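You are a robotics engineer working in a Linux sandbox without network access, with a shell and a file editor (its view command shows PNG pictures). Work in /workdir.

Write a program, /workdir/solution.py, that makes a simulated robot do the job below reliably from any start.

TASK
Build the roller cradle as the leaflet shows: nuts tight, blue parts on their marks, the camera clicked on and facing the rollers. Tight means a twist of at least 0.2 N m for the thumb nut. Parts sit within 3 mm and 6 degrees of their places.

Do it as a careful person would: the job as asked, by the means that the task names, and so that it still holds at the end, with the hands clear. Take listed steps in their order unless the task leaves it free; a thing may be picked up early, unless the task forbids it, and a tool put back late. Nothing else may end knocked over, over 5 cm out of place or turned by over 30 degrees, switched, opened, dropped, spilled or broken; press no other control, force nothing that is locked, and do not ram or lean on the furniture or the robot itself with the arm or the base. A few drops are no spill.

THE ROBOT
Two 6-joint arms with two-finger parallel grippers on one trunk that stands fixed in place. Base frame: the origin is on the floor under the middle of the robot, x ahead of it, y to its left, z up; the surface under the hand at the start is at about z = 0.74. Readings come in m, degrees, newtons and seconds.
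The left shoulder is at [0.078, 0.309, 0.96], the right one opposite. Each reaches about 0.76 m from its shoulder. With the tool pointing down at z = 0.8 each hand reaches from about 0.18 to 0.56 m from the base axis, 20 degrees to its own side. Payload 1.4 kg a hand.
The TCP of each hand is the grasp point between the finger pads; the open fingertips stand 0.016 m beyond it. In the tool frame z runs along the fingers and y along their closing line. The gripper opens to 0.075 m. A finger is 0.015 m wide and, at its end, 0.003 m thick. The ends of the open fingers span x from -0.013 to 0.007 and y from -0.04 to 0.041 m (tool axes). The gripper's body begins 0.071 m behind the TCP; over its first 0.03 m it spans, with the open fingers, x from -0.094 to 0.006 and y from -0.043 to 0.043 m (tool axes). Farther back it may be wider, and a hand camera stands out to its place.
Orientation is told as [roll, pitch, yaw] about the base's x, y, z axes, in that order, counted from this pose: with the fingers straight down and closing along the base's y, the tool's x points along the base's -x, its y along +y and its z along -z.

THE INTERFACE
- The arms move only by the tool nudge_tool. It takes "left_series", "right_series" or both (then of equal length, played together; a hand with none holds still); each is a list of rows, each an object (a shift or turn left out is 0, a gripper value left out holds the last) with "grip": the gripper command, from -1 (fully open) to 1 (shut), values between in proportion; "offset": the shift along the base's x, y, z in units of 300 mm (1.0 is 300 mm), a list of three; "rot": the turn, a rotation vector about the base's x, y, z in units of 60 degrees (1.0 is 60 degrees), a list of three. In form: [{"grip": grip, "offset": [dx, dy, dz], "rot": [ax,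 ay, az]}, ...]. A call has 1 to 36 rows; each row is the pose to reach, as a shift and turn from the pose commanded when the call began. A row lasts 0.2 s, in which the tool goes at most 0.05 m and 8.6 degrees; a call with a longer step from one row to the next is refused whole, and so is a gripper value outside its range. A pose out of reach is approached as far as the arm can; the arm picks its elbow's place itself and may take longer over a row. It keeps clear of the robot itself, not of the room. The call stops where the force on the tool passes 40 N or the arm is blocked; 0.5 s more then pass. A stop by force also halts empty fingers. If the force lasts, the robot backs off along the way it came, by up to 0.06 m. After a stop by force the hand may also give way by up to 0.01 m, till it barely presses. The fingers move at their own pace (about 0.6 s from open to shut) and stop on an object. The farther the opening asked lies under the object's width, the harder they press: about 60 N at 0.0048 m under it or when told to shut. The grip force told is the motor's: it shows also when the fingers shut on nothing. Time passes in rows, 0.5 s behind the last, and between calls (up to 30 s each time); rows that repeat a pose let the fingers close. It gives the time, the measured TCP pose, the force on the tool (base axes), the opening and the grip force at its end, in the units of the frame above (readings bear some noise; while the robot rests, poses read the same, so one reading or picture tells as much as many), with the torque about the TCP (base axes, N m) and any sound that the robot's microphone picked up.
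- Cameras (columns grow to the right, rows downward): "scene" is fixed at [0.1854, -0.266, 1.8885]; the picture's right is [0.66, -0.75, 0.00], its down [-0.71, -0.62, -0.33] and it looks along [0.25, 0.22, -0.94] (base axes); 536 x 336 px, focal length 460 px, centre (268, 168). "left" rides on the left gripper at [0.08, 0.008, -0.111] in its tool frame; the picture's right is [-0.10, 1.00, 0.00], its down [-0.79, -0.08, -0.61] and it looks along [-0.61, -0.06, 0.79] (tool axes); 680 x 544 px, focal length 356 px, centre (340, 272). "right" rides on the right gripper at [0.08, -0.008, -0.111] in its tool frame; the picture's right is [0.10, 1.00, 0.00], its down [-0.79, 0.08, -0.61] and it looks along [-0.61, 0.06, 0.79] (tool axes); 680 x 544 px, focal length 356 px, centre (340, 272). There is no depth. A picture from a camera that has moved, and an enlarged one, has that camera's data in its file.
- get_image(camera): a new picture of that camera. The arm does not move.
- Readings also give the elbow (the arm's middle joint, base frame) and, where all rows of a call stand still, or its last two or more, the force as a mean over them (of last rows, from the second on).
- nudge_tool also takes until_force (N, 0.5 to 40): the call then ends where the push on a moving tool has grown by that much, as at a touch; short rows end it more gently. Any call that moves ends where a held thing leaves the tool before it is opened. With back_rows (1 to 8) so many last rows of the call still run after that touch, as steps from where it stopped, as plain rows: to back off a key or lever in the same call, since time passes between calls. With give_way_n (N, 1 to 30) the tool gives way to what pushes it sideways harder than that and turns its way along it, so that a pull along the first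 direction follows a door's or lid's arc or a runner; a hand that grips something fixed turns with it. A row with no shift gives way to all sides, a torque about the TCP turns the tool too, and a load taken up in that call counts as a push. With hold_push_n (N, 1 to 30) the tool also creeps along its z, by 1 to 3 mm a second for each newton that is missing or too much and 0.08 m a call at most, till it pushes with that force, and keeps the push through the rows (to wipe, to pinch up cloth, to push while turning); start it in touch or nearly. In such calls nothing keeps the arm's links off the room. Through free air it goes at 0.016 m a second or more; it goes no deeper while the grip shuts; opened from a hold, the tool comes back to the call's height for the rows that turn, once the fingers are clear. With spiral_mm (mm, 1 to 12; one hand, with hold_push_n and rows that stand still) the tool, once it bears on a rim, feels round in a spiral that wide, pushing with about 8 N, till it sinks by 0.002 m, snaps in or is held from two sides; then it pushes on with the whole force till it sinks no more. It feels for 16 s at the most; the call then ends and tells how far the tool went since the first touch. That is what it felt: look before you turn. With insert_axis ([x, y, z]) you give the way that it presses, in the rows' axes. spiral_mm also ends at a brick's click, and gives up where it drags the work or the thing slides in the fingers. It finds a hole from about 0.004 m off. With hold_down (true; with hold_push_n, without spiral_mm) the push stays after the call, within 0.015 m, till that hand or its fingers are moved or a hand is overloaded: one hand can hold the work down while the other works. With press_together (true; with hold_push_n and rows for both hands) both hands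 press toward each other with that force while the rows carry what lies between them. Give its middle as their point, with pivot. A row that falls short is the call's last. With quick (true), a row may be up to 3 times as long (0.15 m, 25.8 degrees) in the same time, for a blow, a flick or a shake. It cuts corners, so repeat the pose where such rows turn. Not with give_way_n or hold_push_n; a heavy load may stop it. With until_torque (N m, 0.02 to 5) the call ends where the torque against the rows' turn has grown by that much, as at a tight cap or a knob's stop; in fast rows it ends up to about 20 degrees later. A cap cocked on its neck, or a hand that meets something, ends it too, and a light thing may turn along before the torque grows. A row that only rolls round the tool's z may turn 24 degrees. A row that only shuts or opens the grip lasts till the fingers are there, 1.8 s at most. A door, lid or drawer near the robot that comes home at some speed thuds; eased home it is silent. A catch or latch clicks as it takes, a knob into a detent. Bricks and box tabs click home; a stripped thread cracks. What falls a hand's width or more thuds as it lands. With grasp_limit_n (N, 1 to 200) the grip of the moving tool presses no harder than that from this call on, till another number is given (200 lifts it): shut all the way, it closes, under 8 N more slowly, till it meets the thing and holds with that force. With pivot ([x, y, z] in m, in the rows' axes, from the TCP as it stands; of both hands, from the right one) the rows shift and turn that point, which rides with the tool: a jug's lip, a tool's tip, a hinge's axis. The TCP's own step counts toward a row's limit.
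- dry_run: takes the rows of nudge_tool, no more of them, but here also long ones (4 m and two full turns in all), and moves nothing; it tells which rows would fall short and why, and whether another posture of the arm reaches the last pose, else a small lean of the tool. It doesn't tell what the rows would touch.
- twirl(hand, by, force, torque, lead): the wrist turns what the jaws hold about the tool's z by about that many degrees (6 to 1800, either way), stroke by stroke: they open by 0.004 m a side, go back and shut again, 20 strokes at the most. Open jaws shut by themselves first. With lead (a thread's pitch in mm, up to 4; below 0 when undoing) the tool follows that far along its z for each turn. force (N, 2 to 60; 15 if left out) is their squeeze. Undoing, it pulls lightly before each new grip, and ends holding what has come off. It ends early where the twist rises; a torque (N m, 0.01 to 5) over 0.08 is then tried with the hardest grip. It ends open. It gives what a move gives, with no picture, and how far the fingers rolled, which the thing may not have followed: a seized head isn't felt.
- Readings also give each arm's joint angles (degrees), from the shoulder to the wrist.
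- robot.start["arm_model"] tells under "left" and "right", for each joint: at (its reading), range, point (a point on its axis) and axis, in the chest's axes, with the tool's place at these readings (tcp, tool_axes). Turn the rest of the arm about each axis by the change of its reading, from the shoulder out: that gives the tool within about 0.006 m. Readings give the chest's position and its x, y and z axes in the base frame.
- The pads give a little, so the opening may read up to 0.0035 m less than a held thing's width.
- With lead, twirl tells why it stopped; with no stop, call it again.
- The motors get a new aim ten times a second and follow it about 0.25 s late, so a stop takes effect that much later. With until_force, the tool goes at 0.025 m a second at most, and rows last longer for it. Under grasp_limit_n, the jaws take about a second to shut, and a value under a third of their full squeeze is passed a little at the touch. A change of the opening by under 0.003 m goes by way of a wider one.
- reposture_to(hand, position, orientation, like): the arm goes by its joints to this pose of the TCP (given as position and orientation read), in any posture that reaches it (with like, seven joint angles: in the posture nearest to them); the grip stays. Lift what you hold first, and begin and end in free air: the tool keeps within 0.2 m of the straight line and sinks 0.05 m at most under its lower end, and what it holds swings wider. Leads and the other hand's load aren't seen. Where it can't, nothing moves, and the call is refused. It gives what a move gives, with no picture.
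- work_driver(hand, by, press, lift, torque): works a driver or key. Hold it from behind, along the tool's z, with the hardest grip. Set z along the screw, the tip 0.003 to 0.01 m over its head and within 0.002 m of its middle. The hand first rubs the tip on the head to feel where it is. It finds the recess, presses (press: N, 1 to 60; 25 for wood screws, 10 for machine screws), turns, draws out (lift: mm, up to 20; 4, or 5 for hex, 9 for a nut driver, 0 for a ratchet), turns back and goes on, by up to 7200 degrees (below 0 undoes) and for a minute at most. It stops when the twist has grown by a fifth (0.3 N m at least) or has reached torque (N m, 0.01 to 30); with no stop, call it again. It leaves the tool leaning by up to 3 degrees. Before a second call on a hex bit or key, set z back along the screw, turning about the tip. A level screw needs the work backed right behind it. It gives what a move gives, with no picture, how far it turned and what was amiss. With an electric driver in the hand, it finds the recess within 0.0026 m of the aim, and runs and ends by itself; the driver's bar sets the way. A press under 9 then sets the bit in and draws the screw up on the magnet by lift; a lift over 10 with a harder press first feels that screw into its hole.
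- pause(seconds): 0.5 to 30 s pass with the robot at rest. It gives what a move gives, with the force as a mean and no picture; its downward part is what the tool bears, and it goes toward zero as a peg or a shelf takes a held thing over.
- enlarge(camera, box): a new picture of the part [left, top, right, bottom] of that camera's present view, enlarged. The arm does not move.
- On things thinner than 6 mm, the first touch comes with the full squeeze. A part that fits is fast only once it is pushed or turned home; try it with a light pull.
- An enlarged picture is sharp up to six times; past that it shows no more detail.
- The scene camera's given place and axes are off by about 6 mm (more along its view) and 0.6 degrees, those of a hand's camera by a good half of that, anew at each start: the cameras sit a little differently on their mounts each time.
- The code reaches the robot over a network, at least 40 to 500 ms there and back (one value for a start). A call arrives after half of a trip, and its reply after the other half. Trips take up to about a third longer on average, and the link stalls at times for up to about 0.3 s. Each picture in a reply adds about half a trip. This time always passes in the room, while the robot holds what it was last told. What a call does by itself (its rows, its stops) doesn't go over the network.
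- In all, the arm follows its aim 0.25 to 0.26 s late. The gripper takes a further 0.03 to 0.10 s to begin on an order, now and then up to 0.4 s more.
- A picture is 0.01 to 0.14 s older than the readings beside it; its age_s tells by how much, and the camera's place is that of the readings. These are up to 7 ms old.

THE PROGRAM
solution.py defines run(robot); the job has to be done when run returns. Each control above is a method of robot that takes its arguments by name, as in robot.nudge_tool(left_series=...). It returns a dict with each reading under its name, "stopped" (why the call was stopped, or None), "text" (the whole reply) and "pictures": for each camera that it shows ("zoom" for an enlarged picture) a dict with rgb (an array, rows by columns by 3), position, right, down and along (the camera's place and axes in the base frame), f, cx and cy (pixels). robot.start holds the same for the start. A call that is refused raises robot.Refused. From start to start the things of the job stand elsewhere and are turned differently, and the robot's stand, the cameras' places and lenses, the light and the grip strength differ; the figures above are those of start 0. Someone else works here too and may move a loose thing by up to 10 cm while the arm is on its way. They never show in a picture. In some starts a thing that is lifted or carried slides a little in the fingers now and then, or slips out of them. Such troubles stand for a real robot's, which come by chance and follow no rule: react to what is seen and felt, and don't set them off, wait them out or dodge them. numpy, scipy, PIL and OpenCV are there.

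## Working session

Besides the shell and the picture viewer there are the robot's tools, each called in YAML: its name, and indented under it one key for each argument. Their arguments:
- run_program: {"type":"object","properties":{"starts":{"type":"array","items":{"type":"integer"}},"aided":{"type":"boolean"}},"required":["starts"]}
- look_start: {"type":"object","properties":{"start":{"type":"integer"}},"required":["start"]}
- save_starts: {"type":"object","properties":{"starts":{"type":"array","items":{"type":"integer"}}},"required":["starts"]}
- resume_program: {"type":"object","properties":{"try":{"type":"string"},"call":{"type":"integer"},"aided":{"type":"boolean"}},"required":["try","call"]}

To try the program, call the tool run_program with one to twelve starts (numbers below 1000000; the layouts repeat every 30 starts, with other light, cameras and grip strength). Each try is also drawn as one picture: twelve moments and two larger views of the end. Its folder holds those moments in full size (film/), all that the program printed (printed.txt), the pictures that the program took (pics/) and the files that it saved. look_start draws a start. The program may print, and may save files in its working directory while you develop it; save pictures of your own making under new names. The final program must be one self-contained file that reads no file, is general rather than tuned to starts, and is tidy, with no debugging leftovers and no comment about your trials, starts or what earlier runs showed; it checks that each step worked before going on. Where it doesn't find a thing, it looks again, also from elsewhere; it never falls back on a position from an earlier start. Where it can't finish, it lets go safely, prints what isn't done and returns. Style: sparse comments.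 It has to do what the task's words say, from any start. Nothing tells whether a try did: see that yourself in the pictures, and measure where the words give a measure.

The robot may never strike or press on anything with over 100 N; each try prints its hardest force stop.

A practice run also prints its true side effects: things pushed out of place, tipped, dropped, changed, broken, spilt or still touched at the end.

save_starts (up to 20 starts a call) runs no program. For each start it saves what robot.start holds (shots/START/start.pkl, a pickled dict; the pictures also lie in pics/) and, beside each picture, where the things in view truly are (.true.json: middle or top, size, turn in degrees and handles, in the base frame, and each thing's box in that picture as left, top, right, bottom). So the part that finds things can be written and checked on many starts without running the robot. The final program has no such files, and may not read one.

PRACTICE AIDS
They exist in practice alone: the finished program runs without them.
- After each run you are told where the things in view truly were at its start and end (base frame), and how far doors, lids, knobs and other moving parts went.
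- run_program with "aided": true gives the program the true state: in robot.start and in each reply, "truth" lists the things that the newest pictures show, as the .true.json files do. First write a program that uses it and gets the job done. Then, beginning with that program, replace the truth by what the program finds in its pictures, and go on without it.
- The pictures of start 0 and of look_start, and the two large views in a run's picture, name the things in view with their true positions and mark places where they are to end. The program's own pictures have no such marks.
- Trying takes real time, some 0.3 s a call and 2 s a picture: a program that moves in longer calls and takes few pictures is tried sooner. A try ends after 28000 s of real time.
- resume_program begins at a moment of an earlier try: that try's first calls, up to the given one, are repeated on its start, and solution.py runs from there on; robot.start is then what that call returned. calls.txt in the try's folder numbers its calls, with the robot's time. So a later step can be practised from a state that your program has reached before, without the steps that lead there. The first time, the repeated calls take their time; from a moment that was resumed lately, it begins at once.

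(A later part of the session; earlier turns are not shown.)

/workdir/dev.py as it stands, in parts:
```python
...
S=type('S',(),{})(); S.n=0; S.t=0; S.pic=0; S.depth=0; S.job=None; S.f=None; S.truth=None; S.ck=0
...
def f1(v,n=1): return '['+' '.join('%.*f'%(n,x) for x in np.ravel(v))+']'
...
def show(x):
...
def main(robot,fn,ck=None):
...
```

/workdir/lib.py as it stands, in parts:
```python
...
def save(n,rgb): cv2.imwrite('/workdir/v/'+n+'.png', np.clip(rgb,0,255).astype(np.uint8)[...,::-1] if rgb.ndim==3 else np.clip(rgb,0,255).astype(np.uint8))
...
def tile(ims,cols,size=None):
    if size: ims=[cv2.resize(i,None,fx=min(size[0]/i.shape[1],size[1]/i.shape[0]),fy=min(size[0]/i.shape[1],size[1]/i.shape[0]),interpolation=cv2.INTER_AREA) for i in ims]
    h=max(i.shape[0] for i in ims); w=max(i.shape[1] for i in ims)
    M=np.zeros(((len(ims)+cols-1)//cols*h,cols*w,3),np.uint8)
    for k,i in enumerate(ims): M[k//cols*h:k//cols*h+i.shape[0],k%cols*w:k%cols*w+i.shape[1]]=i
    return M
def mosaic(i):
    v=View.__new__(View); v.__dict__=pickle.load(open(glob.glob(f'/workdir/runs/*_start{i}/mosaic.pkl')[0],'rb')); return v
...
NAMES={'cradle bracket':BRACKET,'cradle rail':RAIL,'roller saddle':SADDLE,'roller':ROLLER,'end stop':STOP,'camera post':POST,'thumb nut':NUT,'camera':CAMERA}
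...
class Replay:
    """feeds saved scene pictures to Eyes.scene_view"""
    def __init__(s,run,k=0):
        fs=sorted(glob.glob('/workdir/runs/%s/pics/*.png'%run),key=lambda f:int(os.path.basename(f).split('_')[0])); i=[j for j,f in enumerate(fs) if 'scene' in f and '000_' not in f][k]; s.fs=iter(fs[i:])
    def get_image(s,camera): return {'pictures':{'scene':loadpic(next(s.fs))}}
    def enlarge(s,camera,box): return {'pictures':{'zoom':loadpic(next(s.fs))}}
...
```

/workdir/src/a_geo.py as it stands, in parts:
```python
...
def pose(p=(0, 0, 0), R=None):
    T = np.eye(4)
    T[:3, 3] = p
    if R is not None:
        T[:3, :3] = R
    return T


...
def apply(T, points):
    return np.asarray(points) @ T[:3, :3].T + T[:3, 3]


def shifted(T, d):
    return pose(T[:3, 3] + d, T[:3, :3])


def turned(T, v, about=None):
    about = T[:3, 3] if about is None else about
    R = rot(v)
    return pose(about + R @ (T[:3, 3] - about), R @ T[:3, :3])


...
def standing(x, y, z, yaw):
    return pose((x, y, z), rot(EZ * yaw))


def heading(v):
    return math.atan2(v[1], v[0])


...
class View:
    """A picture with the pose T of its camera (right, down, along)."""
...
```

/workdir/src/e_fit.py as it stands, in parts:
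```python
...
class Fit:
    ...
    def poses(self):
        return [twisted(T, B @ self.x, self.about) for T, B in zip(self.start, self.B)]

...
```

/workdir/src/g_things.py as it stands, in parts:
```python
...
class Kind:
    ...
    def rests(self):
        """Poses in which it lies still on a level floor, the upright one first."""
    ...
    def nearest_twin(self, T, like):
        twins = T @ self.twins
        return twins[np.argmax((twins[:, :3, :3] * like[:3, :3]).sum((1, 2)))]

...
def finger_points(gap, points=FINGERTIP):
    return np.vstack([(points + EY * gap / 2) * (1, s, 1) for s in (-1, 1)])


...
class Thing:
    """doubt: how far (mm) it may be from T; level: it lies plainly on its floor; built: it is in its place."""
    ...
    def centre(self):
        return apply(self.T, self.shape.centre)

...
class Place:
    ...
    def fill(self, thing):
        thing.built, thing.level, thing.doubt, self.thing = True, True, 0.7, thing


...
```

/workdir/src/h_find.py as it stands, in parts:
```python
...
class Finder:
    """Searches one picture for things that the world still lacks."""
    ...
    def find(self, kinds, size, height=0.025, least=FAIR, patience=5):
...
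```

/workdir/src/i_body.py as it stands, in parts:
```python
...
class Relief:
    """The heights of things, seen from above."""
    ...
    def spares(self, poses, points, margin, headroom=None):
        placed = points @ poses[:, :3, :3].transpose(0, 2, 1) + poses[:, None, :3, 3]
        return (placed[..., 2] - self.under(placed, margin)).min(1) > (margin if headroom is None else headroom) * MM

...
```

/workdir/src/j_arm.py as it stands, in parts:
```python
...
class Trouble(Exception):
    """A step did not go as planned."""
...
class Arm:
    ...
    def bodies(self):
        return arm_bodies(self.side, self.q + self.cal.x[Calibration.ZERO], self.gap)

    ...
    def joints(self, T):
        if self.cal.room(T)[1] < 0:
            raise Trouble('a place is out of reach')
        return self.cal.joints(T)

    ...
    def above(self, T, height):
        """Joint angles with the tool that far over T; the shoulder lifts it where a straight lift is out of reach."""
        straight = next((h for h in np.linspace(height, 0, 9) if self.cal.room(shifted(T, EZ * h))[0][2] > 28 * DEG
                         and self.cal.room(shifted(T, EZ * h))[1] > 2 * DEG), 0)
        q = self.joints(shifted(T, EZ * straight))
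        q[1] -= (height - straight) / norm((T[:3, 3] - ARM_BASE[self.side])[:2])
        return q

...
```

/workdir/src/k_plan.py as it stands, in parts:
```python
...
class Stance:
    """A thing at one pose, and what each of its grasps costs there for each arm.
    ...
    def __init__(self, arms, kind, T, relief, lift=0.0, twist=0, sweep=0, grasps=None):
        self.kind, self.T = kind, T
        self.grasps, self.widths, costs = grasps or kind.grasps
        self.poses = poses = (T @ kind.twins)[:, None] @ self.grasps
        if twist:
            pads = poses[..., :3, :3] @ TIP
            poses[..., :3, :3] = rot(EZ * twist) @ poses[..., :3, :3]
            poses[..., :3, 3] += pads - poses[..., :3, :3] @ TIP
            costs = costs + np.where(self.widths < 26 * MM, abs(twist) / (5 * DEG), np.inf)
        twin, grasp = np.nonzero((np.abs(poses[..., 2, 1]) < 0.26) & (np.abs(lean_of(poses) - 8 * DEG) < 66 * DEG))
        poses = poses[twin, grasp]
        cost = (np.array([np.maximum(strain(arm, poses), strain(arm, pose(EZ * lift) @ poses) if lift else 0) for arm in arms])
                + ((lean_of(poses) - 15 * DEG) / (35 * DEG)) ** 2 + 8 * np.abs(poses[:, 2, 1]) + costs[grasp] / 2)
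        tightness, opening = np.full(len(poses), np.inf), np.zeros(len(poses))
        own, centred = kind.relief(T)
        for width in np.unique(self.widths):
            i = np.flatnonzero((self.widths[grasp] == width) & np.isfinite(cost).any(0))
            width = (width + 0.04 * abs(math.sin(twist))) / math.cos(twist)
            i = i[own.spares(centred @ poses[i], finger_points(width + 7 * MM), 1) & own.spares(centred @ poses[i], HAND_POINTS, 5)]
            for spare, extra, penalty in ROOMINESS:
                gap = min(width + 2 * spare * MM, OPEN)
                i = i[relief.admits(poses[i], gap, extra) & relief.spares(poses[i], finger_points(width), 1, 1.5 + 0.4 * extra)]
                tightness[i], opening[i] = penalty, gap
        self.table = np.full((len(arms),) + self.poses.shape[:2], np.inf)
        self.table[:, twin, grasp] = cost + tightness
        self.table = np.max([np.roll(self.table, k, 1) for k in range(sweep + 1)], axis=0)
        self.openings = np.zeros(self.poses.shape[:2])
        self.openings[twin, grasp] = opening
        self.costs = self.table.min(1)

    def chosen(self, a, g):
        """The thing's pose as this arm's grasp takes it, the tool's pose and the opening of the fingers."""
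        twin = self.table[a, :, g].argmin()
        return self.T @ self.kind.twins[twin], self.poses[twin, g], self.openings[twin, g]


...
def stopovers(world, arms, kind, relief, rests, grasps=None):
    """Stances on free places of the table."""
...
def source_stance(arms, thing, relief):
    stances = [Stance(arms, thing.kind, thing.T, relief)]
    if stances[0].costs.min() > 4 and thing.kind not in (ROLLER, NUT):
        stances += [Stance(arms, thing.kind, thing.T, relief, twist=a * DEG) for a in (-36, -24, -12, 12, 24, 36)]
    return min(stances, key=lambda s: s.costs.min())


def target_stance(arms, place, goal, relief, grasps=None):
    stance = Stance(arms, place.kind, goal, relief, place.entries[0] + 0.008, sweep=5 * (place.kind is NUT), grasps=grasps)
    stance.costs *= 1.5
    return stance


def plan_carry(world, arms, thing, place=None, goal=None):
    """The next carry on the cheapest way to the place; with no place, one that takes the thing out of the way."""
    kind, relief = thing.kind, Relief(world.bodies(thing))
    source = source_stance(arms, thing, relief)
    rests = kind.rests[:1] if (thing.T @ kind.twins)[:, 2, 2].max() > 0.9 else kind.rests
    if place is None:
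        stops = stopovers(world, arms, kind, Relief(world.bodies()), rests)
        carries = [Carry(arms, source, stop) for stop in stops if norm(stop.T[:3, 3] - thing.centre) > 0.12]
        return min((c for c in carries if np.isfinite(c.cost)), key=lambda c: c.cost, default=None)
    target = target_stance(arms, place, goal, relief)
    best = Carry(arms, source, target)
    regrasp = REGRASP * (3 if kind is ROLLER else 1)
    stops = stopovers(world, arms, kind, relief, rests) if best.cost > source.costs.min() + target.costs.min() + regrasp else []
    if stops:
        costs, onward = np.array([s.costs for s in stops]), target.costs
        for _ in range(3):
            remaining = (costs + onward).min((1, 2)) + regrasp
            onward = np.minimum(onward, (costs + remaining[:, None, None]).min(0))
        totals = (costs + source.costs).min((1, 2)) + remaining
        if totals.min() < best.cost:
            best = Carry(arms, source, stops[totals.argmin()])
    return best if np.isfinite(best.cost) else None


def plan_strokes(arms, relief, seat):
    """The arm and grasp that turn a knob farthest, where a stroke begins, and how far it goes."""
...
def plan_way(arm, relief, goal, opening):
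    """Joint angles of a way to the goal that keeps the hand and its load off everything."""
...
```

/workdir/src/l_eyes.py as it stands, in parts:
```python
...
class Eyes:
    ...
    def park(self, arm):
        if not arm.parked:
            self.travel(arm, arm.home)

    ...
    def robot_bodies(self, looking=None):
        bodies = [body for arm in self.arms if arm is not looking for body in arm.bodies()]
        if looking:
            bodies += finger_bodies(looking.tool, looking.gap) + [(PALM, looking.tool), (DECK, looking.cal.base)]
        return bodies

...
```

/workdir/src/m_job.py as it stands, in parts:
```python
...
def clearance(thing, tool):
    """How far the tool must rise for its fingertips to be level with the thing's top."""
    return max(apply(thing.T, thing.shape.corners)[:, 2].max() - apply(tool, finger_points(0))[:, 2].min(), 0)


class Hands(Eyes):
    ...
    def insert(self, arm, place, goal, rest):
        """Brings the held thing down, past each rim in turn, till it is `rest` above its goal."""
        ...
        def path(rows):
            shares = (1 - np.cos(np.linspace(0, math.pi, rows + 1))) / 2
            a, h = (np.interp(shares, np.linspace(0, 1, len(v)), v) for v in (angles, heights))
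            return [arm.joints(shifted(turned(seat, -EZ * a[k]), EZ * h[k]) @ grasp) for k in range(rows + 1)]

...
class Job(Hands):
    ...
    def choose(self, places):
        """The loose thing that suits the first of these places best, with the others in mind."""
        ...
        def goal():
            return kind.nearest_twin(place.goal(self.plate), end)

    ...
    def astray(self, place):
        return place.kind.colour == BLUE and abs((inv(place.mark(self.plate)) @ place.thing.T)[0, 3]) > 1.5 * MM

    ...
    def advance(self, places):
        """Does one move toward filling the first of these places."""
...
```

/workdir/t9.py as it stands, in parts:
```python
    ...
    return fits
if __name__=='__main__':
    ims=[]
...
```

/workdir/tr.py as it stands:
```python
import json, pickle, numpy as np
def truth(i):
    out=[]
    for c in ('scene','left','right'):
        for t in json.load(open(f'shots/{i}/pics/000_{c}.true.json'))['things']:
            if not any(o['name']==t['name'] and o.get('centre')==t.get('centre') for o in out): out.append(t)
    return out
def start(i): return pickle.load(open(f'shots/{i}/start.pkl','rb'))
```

View /workdir/v/a.png

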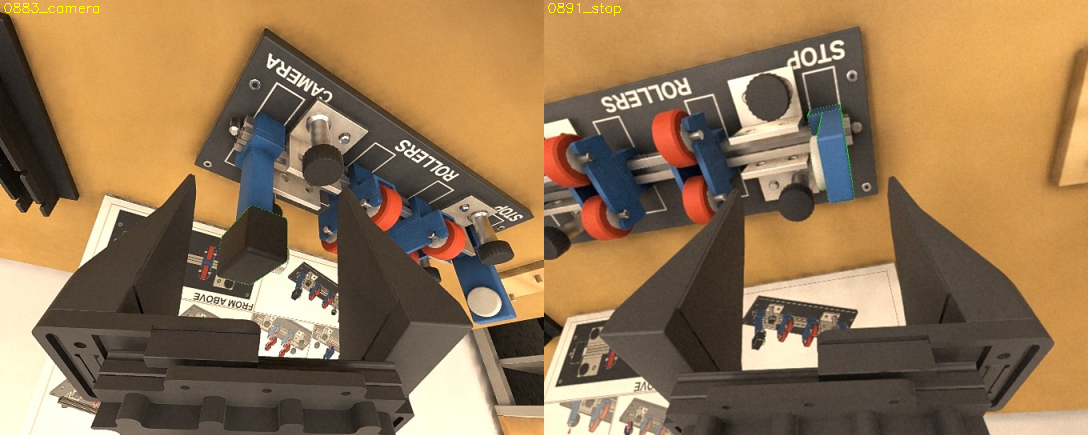

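```bash
cd /workdir && ./edit <<'E'
sub('src/m_job.py',"[0, 3]) > 1.5 * MM","[0, 3]) > 1.2 * MM")
E
cat > t13.py <<'E'
# offline planner check on true layouts
from lib import *
import lib
from tr import truth,start
class Rb:
    Refused=KeyError
    def reposture_to(s,**k): raise KeyError()
class Dry(Job):
    def travel(s,arm,q,opening=None):
        for o in s.arms:
            if o is not arm and q is not arm.home: s.park(o)
        plan_way(arm,Relief(s.world.bodies(arm.held)),q,opening); arm.q=arm.aim=q; arm.gap=opening or arm.gap
    def pick(s,thing,c):
        a=c.arm; g=c.start@c.approach; s.out.append(thing.kind.name.split()[-1][:2]+a.side[0].upper()+'%d'%c.cost)
        s.travel(a,a.above(g,clearance(thing,g)+.025),c.opening); a.joints(g)
        a.held,a.hold,a.width=thing,inv(c.grasp),c.width; a.gap=c.width; a.q=a.aim=a.above(g,.032 if thing.kind is RAIL else .04)
    def set_down(s,a,T=None):
        st=Stance([a],a.held.kind,T,Relief(s.world.bodies(a.held)),grasps=a.grasps); T,tool,o=st.chosen(0,0); s.out[-1]+='>'
        s.travel(a,a.above(tool,.025)); t=a.held; t.T=T; a.held=None; a.gap=o; a.q=a.aim=a.above(tool,clearance(t,tool)+.02)
    def seat(s,a,p):
        t=a.held; end,tool,o=target_stance([a],p,p.goal(s.plate),Relief(s.world.bodies(t)),a.grasps).chosen(0,0)
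        s.travel(a,a.above(tool,p.entries[0]+.015)); t.T=end; a.held=None; a.gap=o; a.q=a.aim=a.above(tool,clearance(t,tool)+.02)
        if t.kind is not NUT: p.fill(t)
    def screw(s,nut,seat):
        a,g,seat,span=plan_strokes(s.arms,Relief(s.world.bodies(nut)),seat); s.out[-1]+='@%d'%(span/DEG); s.travel(a,a.above(seat@g,.027),WIDE_GRIP)
    def accept(s,a,t,p): p.fill(t)
def world(i):
    r=Rb(); r.start=start(i); job=Dry(r); w=job.world; job.out=[]
    v=View(r.start['pictures']['scene']); v.rgb=cv2.resize(v.rgb,None,fx=2,fy=2); v.f*=2; v.c=(v.c+.5)*2-.5
    for b in (job.robot_bodies(),[]):
        f=Finder(w,v,b); f.find([PLATE],.11,.012,.2); f.find([LEAFLET],.2,.11,.2); f.find([BOARD],.08,.012,.3,2)
    w.bare[:]=1
    R=[]
    for t in truth(i):
        k=NAMES[t['name']]; T=standing(0,0,0,t['yaw']*DEG+(k is CAMERA)*math.pi)
        if k is NUT and t['tilt']>20: T=T@k.rests[1 if t['tilt']<150 else 2]
        T=shifted(T,np.array(t['centre'])-apply(T,k.shape.centre)); w.things.append(Thing(k,T))
        if k is ROLLER: R.append(T)
    if len(R)==4: w.things.append(Thing(RACK,pose(np.mean([T[:3,3] for T in R],0)-EZ*.03,R[0][:3,:3])))
    if not w.all(PLATE): w.things.append(Thing(PLATE,standing(.4,0,PLATE_TOP,-math.pi/2))); job.out.append('(no plate)')
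    pl=job.plate=w.all(PLATE)[0]; pl.T=PLATE.nearest_twin(pl.T,standing(0,0,0,-math.pi/2)); pl.T=standing(*pl.T[:2,3],PLATE_TOP,heading(pl.T[:,0]))
    for a in job.arms: a.q=a.aim=a.home
    return job
def dry(job,stop=False):
    w=job.world
    for step in job.steps:
        for k,p in enumerate(step):
            c=[t for t in w.all(p.kind) if not t.built]
            try:
                for n in range(8):
                    if c and not p.thing: job.advance(step[k:])
                if c and not p.thing: raise Trouble('loop')
            except Trouble as e:
                if stop: return step[k:]
                t=job.choose(step[k:]); job.out.append('X(%s %s)'%(e,np.round(t.centre[:2],2))); w.things.remove(t)
                for a in job.arms: a.held=None; a.q=a.aim=a.home
            if not p.thing: t=Thing(p.kind,p.goal(job.plate)); w.things.append(t); p.fill(t)
if __name__=='__main__':
  for i in [int(a) for a in sys.argv[1:]] or range(30):
    job=world(i); t0=time.time(); dry(job); pl=job.plate
    print(i,np.round(pl.T[:2,3],2),'%d %.0fs'%(heading(pl.T[:,0])/DEG,time.time()-t0),' '.join(job.out),flush=True)
E
export OPENBLAS_NUM_THREADS=1; (python3 t13.py $(seq 0 14) > /tmp/a.txt 2>&1 & python3 t13.py $(seq 15 29) > /tmp/b.txt 2>&1; wait); cat /tmp/a.txt /tmp/b.txt
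```

```text
0 [ 0.54 -0.1 ] -90 40s brL2 brL0> brR0 brR3> brR0 brR5> brR0 nuL3@110 nuR2@150 nuL1@140 raR2 saL2 saR1 roR2 roR2 roR1 roR1 stR1 poR0
1 [ 0.55 -0.09] -89 21s brR1 brR0 brL3 brR1 nuL3@110 nuR1@140 nuL0@140 raR2 saL4 saR1 roR2 roR1 roR2 roR1 stL0 poR0
2 [ 0.49 -0.06] -90 22s brL1 brR0 brL0 brR1 nuL1@150 nuR1@220 nuL1@220 raR0 saL1 saL3 roR2 roR1 roR1 roR0 stL0 poR0
3 [0.4 0. ] -90 29s (no plate) brL0 brR0 brL0 brR0 nuL0@230 nuL2@230 nuL0@230 raL1 saL1 saL1 roR2 roR0 roR1 roR2 stL0 poR0
4 [ 0.44 -0.04] -89 36s brL0 brR0 brL1 brR0 nuL0@220 X(no grasp reaches the thumb nut [0.52 0.18]) nuL0@230 raR0 saL1 saL1 roR1 roR0 roR0 roR0 stL0 poR0
5 [ 0.39 -0.02] -90 26s brL0 brL0 brR0 brR1 nuL0@230 nuL2@230 nuL0@230 raL0 saL1 saL1 roR0 roR0 roR0 roR2 stL0 poR0
6 [ 0.46 -0.06] -89 26s brL0 brR0 brL0 brR0 nuL1@200 nuR2@230 nuL0@230 raR0 saL1 saL2 roR1 roR0 roR0 roR0 stL0 poR0
7 [0.45 0.  ] -89 30s brL0 brR0 brR1 brR0 nuL0@230 nuL3@230 nuL0@230 raL0 saL1 saL1 roR2 roR1 roR1 roR0 stL0 poR0
8 [ 0.5  -0.04] -90 27s brL2 brR3 brL0 brR0 nuL1@150 nuR1@220 nuL0@220 raR1 saL1 saR1 roR2 roR1 roR1 roR0 stL0 poR0
9 [0.4 0. ] -90 31s (no plate) brR0 brR0 brL1 brR1 nuL0@230 nuR0@230 nuL0@230 raR0 saL1 saL2 roR1 roR0 roR0 roR0 stL0 poR0
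10 [0.4 0. ] -90 36s (no plate) brL0 brR0 X(no grasp reaches the rail [ 0.53 -0.28]) X(no grasp reaches the rail [0.56 0.2 ]) nuL0@230 nuL2@230 nuL0@230 X(no grasp reaches the rail [ 0.33 -0.03]) saL1 saR2 roR1 roR0 roR0 roR0 stL0 poR3
11 [ 0.55 -0.01] -90 30s brL0 nuR0> brR0 brL0 brR2 nuL1@130 nuR1@130 nuL0@220 raR4 saL7 saL2 roR3 roR2 roR2 roR1 stL0 poR1
12 [0.56 0.06] -90 29s brL5 brR1 brL1 brR0 nuL1@130 nuL5@110 nuL0@220 raL4 saL1 saL2 roR4 roR4 roR3 roR2 stL0 poR0
13 [ 0.46 -0.16] -89 39s brR0 brL0> brR0 brR0 brR1 nuR1@220 nuR1@230 nuL0@210 raR0 saL2 saR1 roR0 roR0 roR1 roR2 stL0> stR0 poR0
14 [ 0.49 -0.09] -90 37s brL0 brR0 nuR0> brL0 brR8 nuL1@140 nuR0@220 nuL0@220 raR0 saL1 saR1 roR2 roR1 roR1 roR0 stL0 poR4
15 [ 0.51 -0.05] -90 27s brL0 brR0 brL1 brR1 nuL1@130 nuR1@200 nuL0@220 raL10> raR1 saL1 saL5 roR2 roR1 roR2 roR0 stL0 poR0
16 [0.4 0. ] -90 35s (no plate) X(no grasp reaches the rail [ 0.56 -0.34]) brL0 brR10> brR0 X(no grasp reaches the rail [0.61 0.05]) nuL0@230 nuL2@230 nuL0@230 X(no grasp reaches the rail [ 0.35 -0.06]) saL1 saR2 roR1 roR0 roR0 roR1 stL0 poR0
17 [0.4 0. ] -90 32s (no plate) brL0 brR0 brL0 X(no grasp reaches the rail [ 0.44 -0.28]) nuL0@230 nuR1@230 nuL0@230 X(no grasp reaches the rail [ 0.33 -0.04]) saL1 saL1 roR2 roR0 roR1 roR0 stL0 poR0
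18 [ 0.48 -0.13] -88 44s brL1 brR0 brL1 brR8> brR0 nuR1@140 X(no grasp reaches the thumb nut [0.4  0.06]) nuL0@220 raR0 saL2 saR1 roR1 roR0 roR0 roR0 stL0 poR0
19 [0.45 0.02] -89 31s brL0 brR0 nuL0> brL0 brR0 nuL0@230 nuL3@220 nuL0@230 raL0 saL1 saL1 roR2 roR1 roR1 roR0 stL0 poR0
20 [ 0.55 -0.01] -89 33s brL1 brR0 brL0 brL11 nuL1@130 nuR3@130 nuL0@220 raL4 saL1 saL12> saR1 roR3 roR2 roR2 roR1 stL0 poR0
21 [0.5  0.06] -89 37s nuL0> brL0 brL1 brL1 brR8 nuL1@220 nuR1@130 nuL0@230 raL1 saL1 saL5 roR3 roR3 roR2 roR1 stL0 poR0
22 [ 0.45 -0.01] -89 30s brL0 brR0 brR0 brR0 nuL0@230 nuL3@230 nuL0@230 raR0 saL1 saL1 roR2 roR1 roR1 roR0 stL0 poR0
23 [ 0.4  -0.11] -90 31s brL0 brR0 brL0 brR0 nuL1@220 nuR1@230 nuL0@230 raR0 saL1 saL2 roR0 roR0 roR0 roR0 stL0 poR0
24 [ 0.51 -0.14] -90 50s brR2 brR2 brR0 brR2 nuL3@130 nuR0> nuR5@220 nuL0@220 raR0 saR1 saL0> saR1 roR1 roR0 roR1 roR0 stL2 poR0
25 [ 0.51 -0.04] -89 24s brL0 brR0 brR1 brR3 nuL1@140 nuR1@210 nuL0@220 raR1 saL2 saL2 roR3 roR2 roR2 roR0 stL0 poR0
26 [0.4 0. ] -90 42s (no plate) brR0 brR0 saL0> stR0> brR0 raR0> brR1 nuL0@230 nuR0@230 nuL0@230 raR0 saL1 saL1 roR2 roR1 roR2 roR0 stR1 poR0
27 [ 0.55 -0.01] -90 34s nuL0> brL2 brR2 brR11> brL0 brR2 nuL2@130 nuR1@130 nuL0@220 raR4 saL1 saL2 roR3 roR2 roR2 roR1 stL1 poR0
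28 [ 0.46 -0.11] -90 32s brR0 brR0 brR0 brL12 nuL1@150 nuR1@230 nuL0@230 raR0 saL1 saR1 roR1 roR0 roR0 roR1 stL0 poR0
29 [ 0.5  -0.06] -89 38s saR1> brL0 brR0 brL0 brR1 nuL1@140 nuR4> nuR1@220 nuL1@220 raR1 saL1 saR1 roR2 roR1 roR2 roR0 stL2 poR0
```

```bash
cd /workdir && cat > t15.py <<'E'
from t13 import *
from dev import show,f1
print([f1(r[2,:],3) for r in NUT.rests])
for i in (4,18):
    print([ (t['centre'],t['tilt']) for t in truth(i) if t['name']=='thumb nut'])
    job=world(i); ps=dry(job,True); w=job.world; t=job.choose(ps); print(show(t),t.T[2])
    rel=Relief(w.bodies(t)); s=source_stance(job.arms,t,rel); print(s.costs.min(1))
    tg=target_stance(job.arms,ps[0],ps[0].goal(job.plate),rel)
    st=stopovers(w,job.arms,NUT,rel,NUT.rests)
    for r in NUT.rests:
        ss=[x for x in st if abs(x.T[2,2]-r[2,2])<.01]
        print(len(ss),min((x.costs+s.costs).min() for x in ss),min((x.costs+tg.costs).min() for x in ss))
E
python3 t15.py
```

```text
['[0.000 0.000 1.000 0.000]', '[0.222 0.971 0.093 0.009]', '[0.000 0.000 -1.000 0.052]']
[([0.585, 0.326, 0.766], 0), ([0.519, 0.18, 0.766], 180), ([0.33, 0.022, 0.766], 0)]Traceback (most recent call last):
  File "/workdir/t15.py", line 6, in <module>
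    job=world(i); ps=dry(job,True); w=job.world; t=job.choose(ps); print(show(t),t.T[2])
                     ~~~^^^^^^^^^^
  File "/workdir/t13.py", line 51, in dry
    if c and not p.thing: job.advance(step[k:])
                          ~~~~~~~~~~~^^^^^^^^^^
  File "/workdir/dev.py", line 44, in g
    try: r=f(*a,**k)
           ~^^^^^^^^
  File "/workdir/src/m_job.py", line 363, in advance
    self.seat(carry.arm, place)
    ~~~~~~~~~^^^^^^^^^^^^^^^^^^
  File "/workdir/t13.py", line 23, in seat
    if t.kind is not NUT: p.fill(t)
                          ~~~~~~^^^
  File "/workdir/dev.py", line 107, in fill
    _fill(p,t); P=S.job.plate; log('BUILT',show(p),f1(difference(inv(P.T)@t.T,inv(P.T)@p.kind.nearest_twin(p.mark(P),t.T))/UNITS))
                  ^^^^^^^^^^^
AttributeError: 'NoneType' object has no attribute 'plate'
```

```bash
cd /workdir && rm -f log.txt; sed -i 's/^from dev import show,f1/f1=lambda v,n=1:np.round(v,n); show=lambda t:(t.kind.name,t.centre)/' t15.py && python3 t15.py
```

```text
[array([0., 0., 1., 0.]), array([0.222, 0.971, 0.093, 0.009]), array([ 0.   ,  0.   , -1.   ,  0.052])]
[([0.585, 0.326, 0.766], 0), ([0.519, 0.18, 0.766], 180), ([0.33, 0.022, 0.766], 0)]
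('thumb nut', array([0.519, 0.18 , 0.766])) [ 0.     0.    -1.     0.792]
[3.2704    inf]
9 inf 0.20408163265306123
108 inf 5.013081182108552
9 6.540816326530612 inf
[([0.58, 0.31, 0.766], 0), ([0.395, 0.065, 0.766], 180), ([0.348, -0.016, 0.766], 0)]
('thumb nut', array([0.395, 0.065, 0.766])) [ 0.     0.    -1.     0.792]
[3.3316 3.4303]
9 inf 0.20408163265306123
108 inf 9.776790169218755
9 6.663265306122449 inf
```

```bash
cd /workdir && ./edit <<'E'
sub('src/k_plan.py',
"""        totals = (costs + source.costs).min((1, 2)) + remaining
""","""        if kind is NUT and thing.T[2, 2] < -0.9:
            # The hand can't lay it quite flat from its head; it settles as the fingers open.
            stops = [Stance(arms, kind, turned(s.T, np.cross(EZ, s.T[:3, 2]) * 20 * DEG, apply(s.T, EZ * 0.05)), relief, 0.02) for s in stops]
        totals = np.array([(s.costs + source.costs).min() for s in stops]) + remaining
""")
E
python3 t13.py 4 18; cat > t15.py <<'E'
from lib import *
from tr import *
ims=[]
for i in (24,29):
    for t in truth(i):
        if t['name']=='thumb nut' and t['tilt']>5: print(i,t); ims.append(mosaic(i).cut(np.array(t['centre']),.09,400).rgb)
for i in range(40):
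    for t in truth(i):
        if t['tilt']>1: print(i,t['name'],t['centre'],t['tilt'])
save('a',tile(ims,2))
E
python3 t15.py
```

```text
4 [ 0.44 -0.04] -89 45s brL0 brR0 brL1 brR0 nuL0@220 X(no grasp reaches the thumb nut [0.52 0.18]) nuL0@230 raR0 saL1 saL1 roR1 roR0 roR0 roR0 stL0 poR0
18 [ 0.48 -0.13] -88 49s brL1 brR0 brL1 brR8> brR0 nuR1@140 X(no grasp reaches the thumb nut [0.4  0.06]) nuL0@220 raR0 saL2 saR1 roR1 roR0 roR0 roR0 stL0 poR0
24 {'name': 'thumb nut', 'centre': [0.407, -0.031, 0.752], 'size': [0.027, 0.027, 0.052], 'yaw': 104.0, 'tilt': 85, 'foot_top_z': [0.73, 0.773], 'box': [253, 133, 270, 144]}
29 {'name': 'thumb nut', 'centre': [0.414, 0.126, 0.752], 'size': [0.027, 0.027, 0.052], 'yaw': -16.0, 'tilt': 84, 'foot_top_z': [0.733, 0.771], 'box': [208, 175, 228, 188]}
0 roller [0.465, -0.401, 0.77] 10
0 roller [0.515, -0.404, 0.77] 10
0 roller [0.565, -0.408, 0.77] 10
0 roller [0.615, -0.411, 0.77] 10
1 roller [0.433, -0.459, 0.77] 10
1 roller [0.473, -0.488, 0.77] 10
1 roller [0.514, -0.518, 0.77] 10
1 roller [0.554, -0.548, 0.77] 10
2 roller [0.402, -0.318, 0.77] 10
2 roller [0.452, -0.323, 0.77] 10
2 roller [0.502, -0.327, 0.77] 10
2 roller [0.552, -0.331, 0.77] 10
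3 roller [0.512, -0.49, 0.77] 10
3 roller [0.562, -0.487, 0.77] 10
3 roller [0.612, -0.483, 0.77] 10
3 roller [0.662, -0.48, 0.77] 10
4 roller [0.41, -0.496, 0.77] 10
4 roller [0.458, -0.48, 0.77] 10
4 roller [0.505, -0.464, 0.77] 10
4 roller [0.553, -0.448, 0.77] 10
4 thumb nut [0.519, 0.18, 0.766] 180
5 roller [0.44, -0.334, 0.77] 10
5 roller [0.489, -0.322, 0.77] 10
5 roller [0.537, -0.31, 0.77] 10
5 roller [0.586, -0.298, 0.77] 10
6 roller [0.41, -0.469, 0.77] 10
6 roller [0.458, -0.454, 0.77] 10
6 roller [0.506, -0.439, 0.77] 10
6 roller [0.553, -0.424, 0.77] 10
7 roller [0.357, -0.459, 0.77] 10
7 roller [0.398, -0.431, 0.77] 10
7 roller [0.439, -0.403, 0.77] 10
7 roller [0.48, -0.374, 0.77] 10
8 roller [0.423, -0.368, 0.77] 10
8 roller [0.469, -0.387, 0.77] 10
8 roller [0.515, -0.407, 0.77] 10
8 roller [0.561, -0.426, 0.77] 10
9 roller [0.24, -0.38, 0.77] 10
9 roller [0.29, -0.381, 0.77] 10
9 roller [0.34, -0.382, 0.77] 10
9 roller [0.39, -0.384, 0.77] 10
10 roller [0.382, -0.385, 0.77] 10
10 roller [0.432, -0.383, 0.77] 10
10 roller [0.482, -0.38, 0.77] 10
10 roller [0.532, -0.378, 0.77] 10
11 roller [0.394, -0.275, 0.77] 10
11 roller [0.438, -0.298, 0.77] 10
11 roller [0.483, -0.321, 0.77] 10
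11 roller [0.527, -0.344, 0.77] 10
12 roller [0.432, -0.323, 0.77] 10
12 roller [0.476, -0.348, 0.77] 10
12 roller [0.519, -0.372, 0.77] 10
12 roller [0.563, -0.397, 0.77] 10
13 roller [0.484, -0.46, 0.77] 10
13 roller [0.529, -0.481, 0.77] 10
13 roller [0.575, -0.501, 0.77] 10
13 roller [0.621, -0.521, 0.77] 10
14 roller [0.444, -0.486, 0.77] 10
14 roller [0.494, -0.485, 0.77] 10
14 roller [0.544, -0.485, 0.77] 10
14 roller [0.594, -0.484, 0.77] 10
15 roller [0.446, -0.441, 0.77] 10
15 roller [0.496, -0.437, 0.77] 10
15 roller [0.546, -0.432, 0.77] 10
15 roller [0.595, -0.428, 0.77] 10
16 roller [0.411, -0.478, 0.77] 10
16 roller [0.461, -0.482, 0.77] 10
16 roller [0.511, -0.487, 0.77] 10
16 roller [0.56, -0.491, 0.77] 10
17 roller [0.494, -0.452, 0.77] 10
17 roller [0.543, -0.443, 0.77] 10
17 roller [0.593, -0.434, 0.77] 10
17 roller [0.642, -0.425, 0.77] 10
18 roller [0.394, -0.448, 0.77] 10
18 roller [0.443, -0.436, 0.77] 10
18 roller [0.491, -0.423, 0.77] 10
18 roller [0.539, -0.411, 0.77] 10
18 thumb nut [0.395, 0.065, 0.766] 180
19 roller [0.455, -0.428, 0.77] 10
19 roller [0.503, -0.415, 0.77] 10
19 roller [0.552, -0.402, 0.77] 10
19 roller [0.6, -0.389, 0.77] 10
20 roller [0.495, -0.381, 0.77] 10
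20 roller [0.545, -0.379, 0.77] 10
20 roller [0.595, -0.377, 0.77] 10
20 roller [0.645, -0.375, 0.77] 10
21 roller [0.451, -0.353, 0.77] 10
21 roller [0.5, -0.343, 0.77] 10
21 roller [0.549, -0.334, 0.77] 10
21 roller [0.598, -0.324, 0.77] 10
22 roller [0.423, -0.358, 0.77] 10
22 roller [0.473, -0.364, 0.77] 10
22 roller [0.523, -0.371, 0.77] 10
22 roller [0.572, -0.377, 0.77] 10
23 roller [0.358, -0.508, 0.77] 10
23 roller [0.408, -0.514, 0.77] 10
23 roller [0.458, -0.519, 0.77] 10
23 roller [0.507, -0.524, 0.77] 10
24 roller [0.347, -0.448, 0.77] 10
24 roller [0.392, -0.426, 0.77] 10
24 roller [0.437, -0.404, 0.77] 10
24 roller [0.482, -0.381, 0.77] 10
24 thumb nut [0.407, -0.031, 0.752] 85
25 roller [0.528, -0.409, 0.77] 10
25 roller [0.576, -0.426, 0.77] 10
25 roller [0.623, -0.443, 0.77] 10
25 roller [0.67, -0.46, 0.77] 10
26 roller [0.517, -0.485, 0.77] 10
26 roller [0.565, -0.498, 0.77] 10
26 roller [0.614, -0.51, 0.77] 10
26 roller [0.662, -0.523, 0.77] 10
27 roller [0.475, -0.366, 0.77] 10
27 roller [0.523, -0.38, 0.77] 10
27 roller [0.571, -0.395, 0.77] 10
27 roller [0.618, -0.409, 0.77] 10
28 roller [0.392, -0.49, 0.77] 10
28 roller [0.441, -0.499, 0.77] 10
28 roller [0.49, -0.508, 0.77] 10
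28 roller [0.539, -0.517, 0.77] 10
29 roller [0.52, -0.409, 0.77] 10
29 roller [0.567, -0.426, 0.77] 10
29 roller [0.614, -0.442, 0.77] 10
29 roller [0.662, -0.459, 0.77] 10
29 thumb nut [0.414, 0.126, 0.752] 84
30 roller [0.465, -0.401, 0.77] 10
30 roller [0.515, -0.404, 0.77] 10
30 roller [0.565, -0.408, 0.77] 10
30 roller [0.615, -0.411, 0.77] 10
31 roller [0.433, -0.459, 0.77] 10
31 roller [0.473, -0.488, 0.77] 10
31 roller [0.514, -0.518, 0.77] 10
31 roller [0.554, -0.548, 0.77] 10
32 roller [0.402, -0.318, 0.77] 10
32 roller [0.452, -0.323, 0.77] 10
32 roller [0.502, -0.327, 0.77] 10
32 roller [0.552, -0.331, 0.77] 10
33 roller [0.512, -0.49, 0.77] 10
33 roller [0.562, -0.487, 0.77] 10
33 roller [0.612, -0.483, 0.77] 10
33 roller [0.662, -0.48, 0.77] 10
34 roller [0.41, -0.496, 0.77] 10
34 roller [0.458, -0.48, 0.77] 10
34 roller [0.505, -0.464, 0.77] 10
34 roller [0.553, -0.448, 0.77] 10
34 thumb nut [0.519, 0.18, 0.766] 180
35 roller [0.44, -0.334, 0.77] 10
35 roller [0.489, -0.322, 0.77] 10
35 roller [0.537, -0.31, 0.77] 10
35 roller [0.586, -0.298, 0.77] 10
36 roller [0.41, -0.469, 0.77] 10
36 roller [0.458, -0.454, 0.77] 10
36 roller [0.506, -0.439, 0.77] 10
36 roller [0.553, -0.424, 0.77] 10
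37 roller [0.357, -0.459, 0.77] 10
37 roller [0.398, -0.431, 0.77] 10
37 roller [0.439, -0.403, 0.77] 10
37 roller [0.48, -0.374, 0.77] 10
38 roller [0.423, -0.368, 0.77] 10
38 roller [0.469, -0.387, 0.77] 10
38 roller [0.515, -0.407, 0.77] 10
38 roller [0.561, -0.426, 0.77] 10
39 roller [0.24, -0.38, 0.77] 10
39 roller [0.29, -0.381, 0.77] 10
39 roller [0.34, -0.382, 0.77] 10
39 roller [0.39, -0.384, 0.77] 10
```

View /workdir/v/a.png

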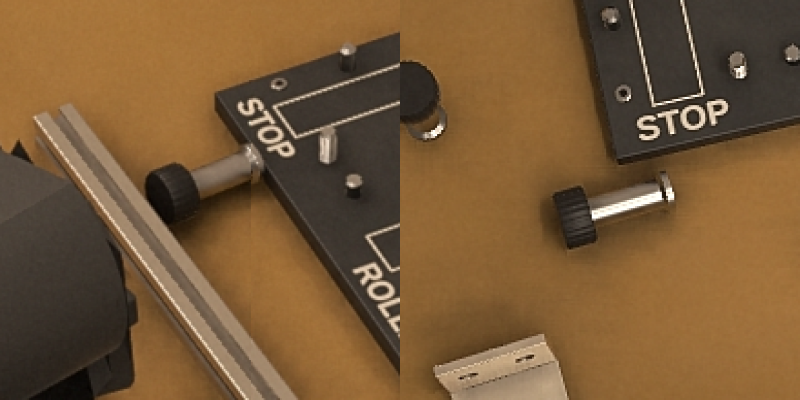

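```bash
cd /workdir && cat > t15.py <<'E'
from t13 import *
job=world(4); ps=dry(job,True); w=job.world; t=job.choose(ps)
rel=Relief(w.bodies(t)); s=source_stance(job.arms,t,rel)
G,W,C=NUT.grasps
ang=np.round(np.arctan2(-G[:,2,0],-G[:,2,2])/DEG).astype(int)
def rng(c): 
    return [(int(wd*1e3),sorted(set(ang[np.isfinite(c)&(W==wd)].tolist()))) for wd in np.unique(W)]
print('src',rng(s.costs.min(0)))
st=stopovers(w,job.arms,NUT,rel,NUT.rests[1:2])
print('lying',rng(np.min([x.costs.min(0) for x in st],0)))
st=[Stance(job.arms, NUT, turned(s.T, np.cross(EZ, s.T[:3, 2]) * 20 * DEG, apply(s.T, EZ * 0.05)), rel, 0.02) for s in st]
print('nod',rng(np.min([x.costs.min(0) for x in st],0)))
print('goal',rng(target_stance(job.arms,ps[0],ps[0].goal(job.plate),rel).costs.min(0)))
E
python3 t15.py
```

```text
src [(13, []), (26, [-180, -175, -170, 175])]
lying [(13, [-105, -100, -95, -90, -85, -80, -75, -70, -65, -60, -58, -55, -53, 100, 105, 110, 115, 120, 125, 130, 135]), (26, [-120, -115, -110, -105, -100, -95, -90, -85, -80, -75, -70, -65, -60, -58, -55, -53, -50, -45, -40, -35, 50, 53, 55, 58, 60, 65, 70, 75, 80, 85, 90, 95, 100, 105, 110, 115, 120, 125, 130, 135])]
nod [(13, [-105, -100, -95, -90, -85, -80, -75, -70, -65, -60, -58, -55, -53, 100, 105, 110, 115, 120, 125, 130, 135, 140, 145, 150]), (26, [-140, -135, -130, -125, -120, -115, -110, -105, -100, -95, -90, -85, -80, -75, -70, -65, -60, -58, -55, -53, 70, 75, 80, 85, 90, 95, 100, 105, 110, 115, 120, 125, 130, 135, 140, 145, 150, 155])]
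goal [(13, []), (26, [-10, -5, 0, 5, 10, 15, 20, 25, 30, 35, 40, 45, 50, 53, 55, 58, 60, 65, 70])]
```

```bash
cd /workdir && ./edit <<'E'
sub('src/k_plan.py',
"i = i[own.spares(centred @ poses[i], finger_points(width + 7 * MM), 1) & own.spares(centred @ poses[i], HAND_POINTS, 5)]",
"i = i[own.spares(centred @ poses[i], HAND_POINTS, 5)]",
"                tightness[i], opening[i] = penalty, gap\n",
"""                passing = i[own.spares(centred @ poses[i], finger_points(max(gap - extra * MM, width + 7 * MM)), 1)]
                tightness[passing], opening[passing] = penalty, gap
""",
"stance.costs *= 1.5","stance.costs *= 3 if place.kind is NUT else 1.5")
E
export OPENBLAS_NUM_THREADS=1; (python3 t13.py 4 24 12 & python3 t13.py 18 29 20; wait)
```

```text
4 [ 0.44 -0.04] -89 74s brL0 brR0 brL1 brR0 nuL0@220 nuL6> nuR0> nuR3> nuR0@230 nuL0@230 raR0 saL1 saL1 roR1 roR0 roR0 roR0 stL0 poR0
18 [ 0.48 -0.13] -88 81s brL1 brR0 brL1 brR8> brR0 nuR3@140 nuL6> nuL0> nuL3> nuR0@230 nuL0@220 raR0 saL2 saR1 roR1 roR0 roR0 roR0 stL0 poR0
24 [ 0.51 -0.14] -90 47s brR2 brR2 brR0 brR2 nuL5@130 nuR0> nuR7@220 nuL1@220 raR0 saR1 saL0> saR1 roR1 roR0 roR1 roR0 stL2 poR0
29 [ 0.5  -0.06] -89 41s saR1> brL0 brR0 brL0 brR1 nuL2@140 nuR4> nuR2@220 nuL1@220 raR1 saL1 saR1 roR2 roR1 roR2 roR0 stL2 poR0
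12 [0.56 0.06] -90 29s brL5 brR1 brL1 brR0 nuL2@130 nuL9@110 nuL0@220 raL4 saL1 saL2 roR4 roR4 roR3 roR2 stL0 poR0
20 [ 0.55 -0.01] -89 33s brL1 brR0 brL0 brL11 nuL3@130 nuR5@130 nuL0@220 raL4 saL1 saL12> saR1 roR3 roR2 roR2 roR1 stL0 poR0
```

```bash
cd /workdir && ls runs/023_start35 | grep -v "^ck" ; cat > solution.py <<'E'
import sys; sys.path.insert(0,'/workdir')
from dev import *
S.limit=9
def run(robot): main(robot,full)
E
python3 -c "import solution"
```

```text
calls.txt
film
film.png
log.txt
o
pics
printed.txt
s
solution.py
```

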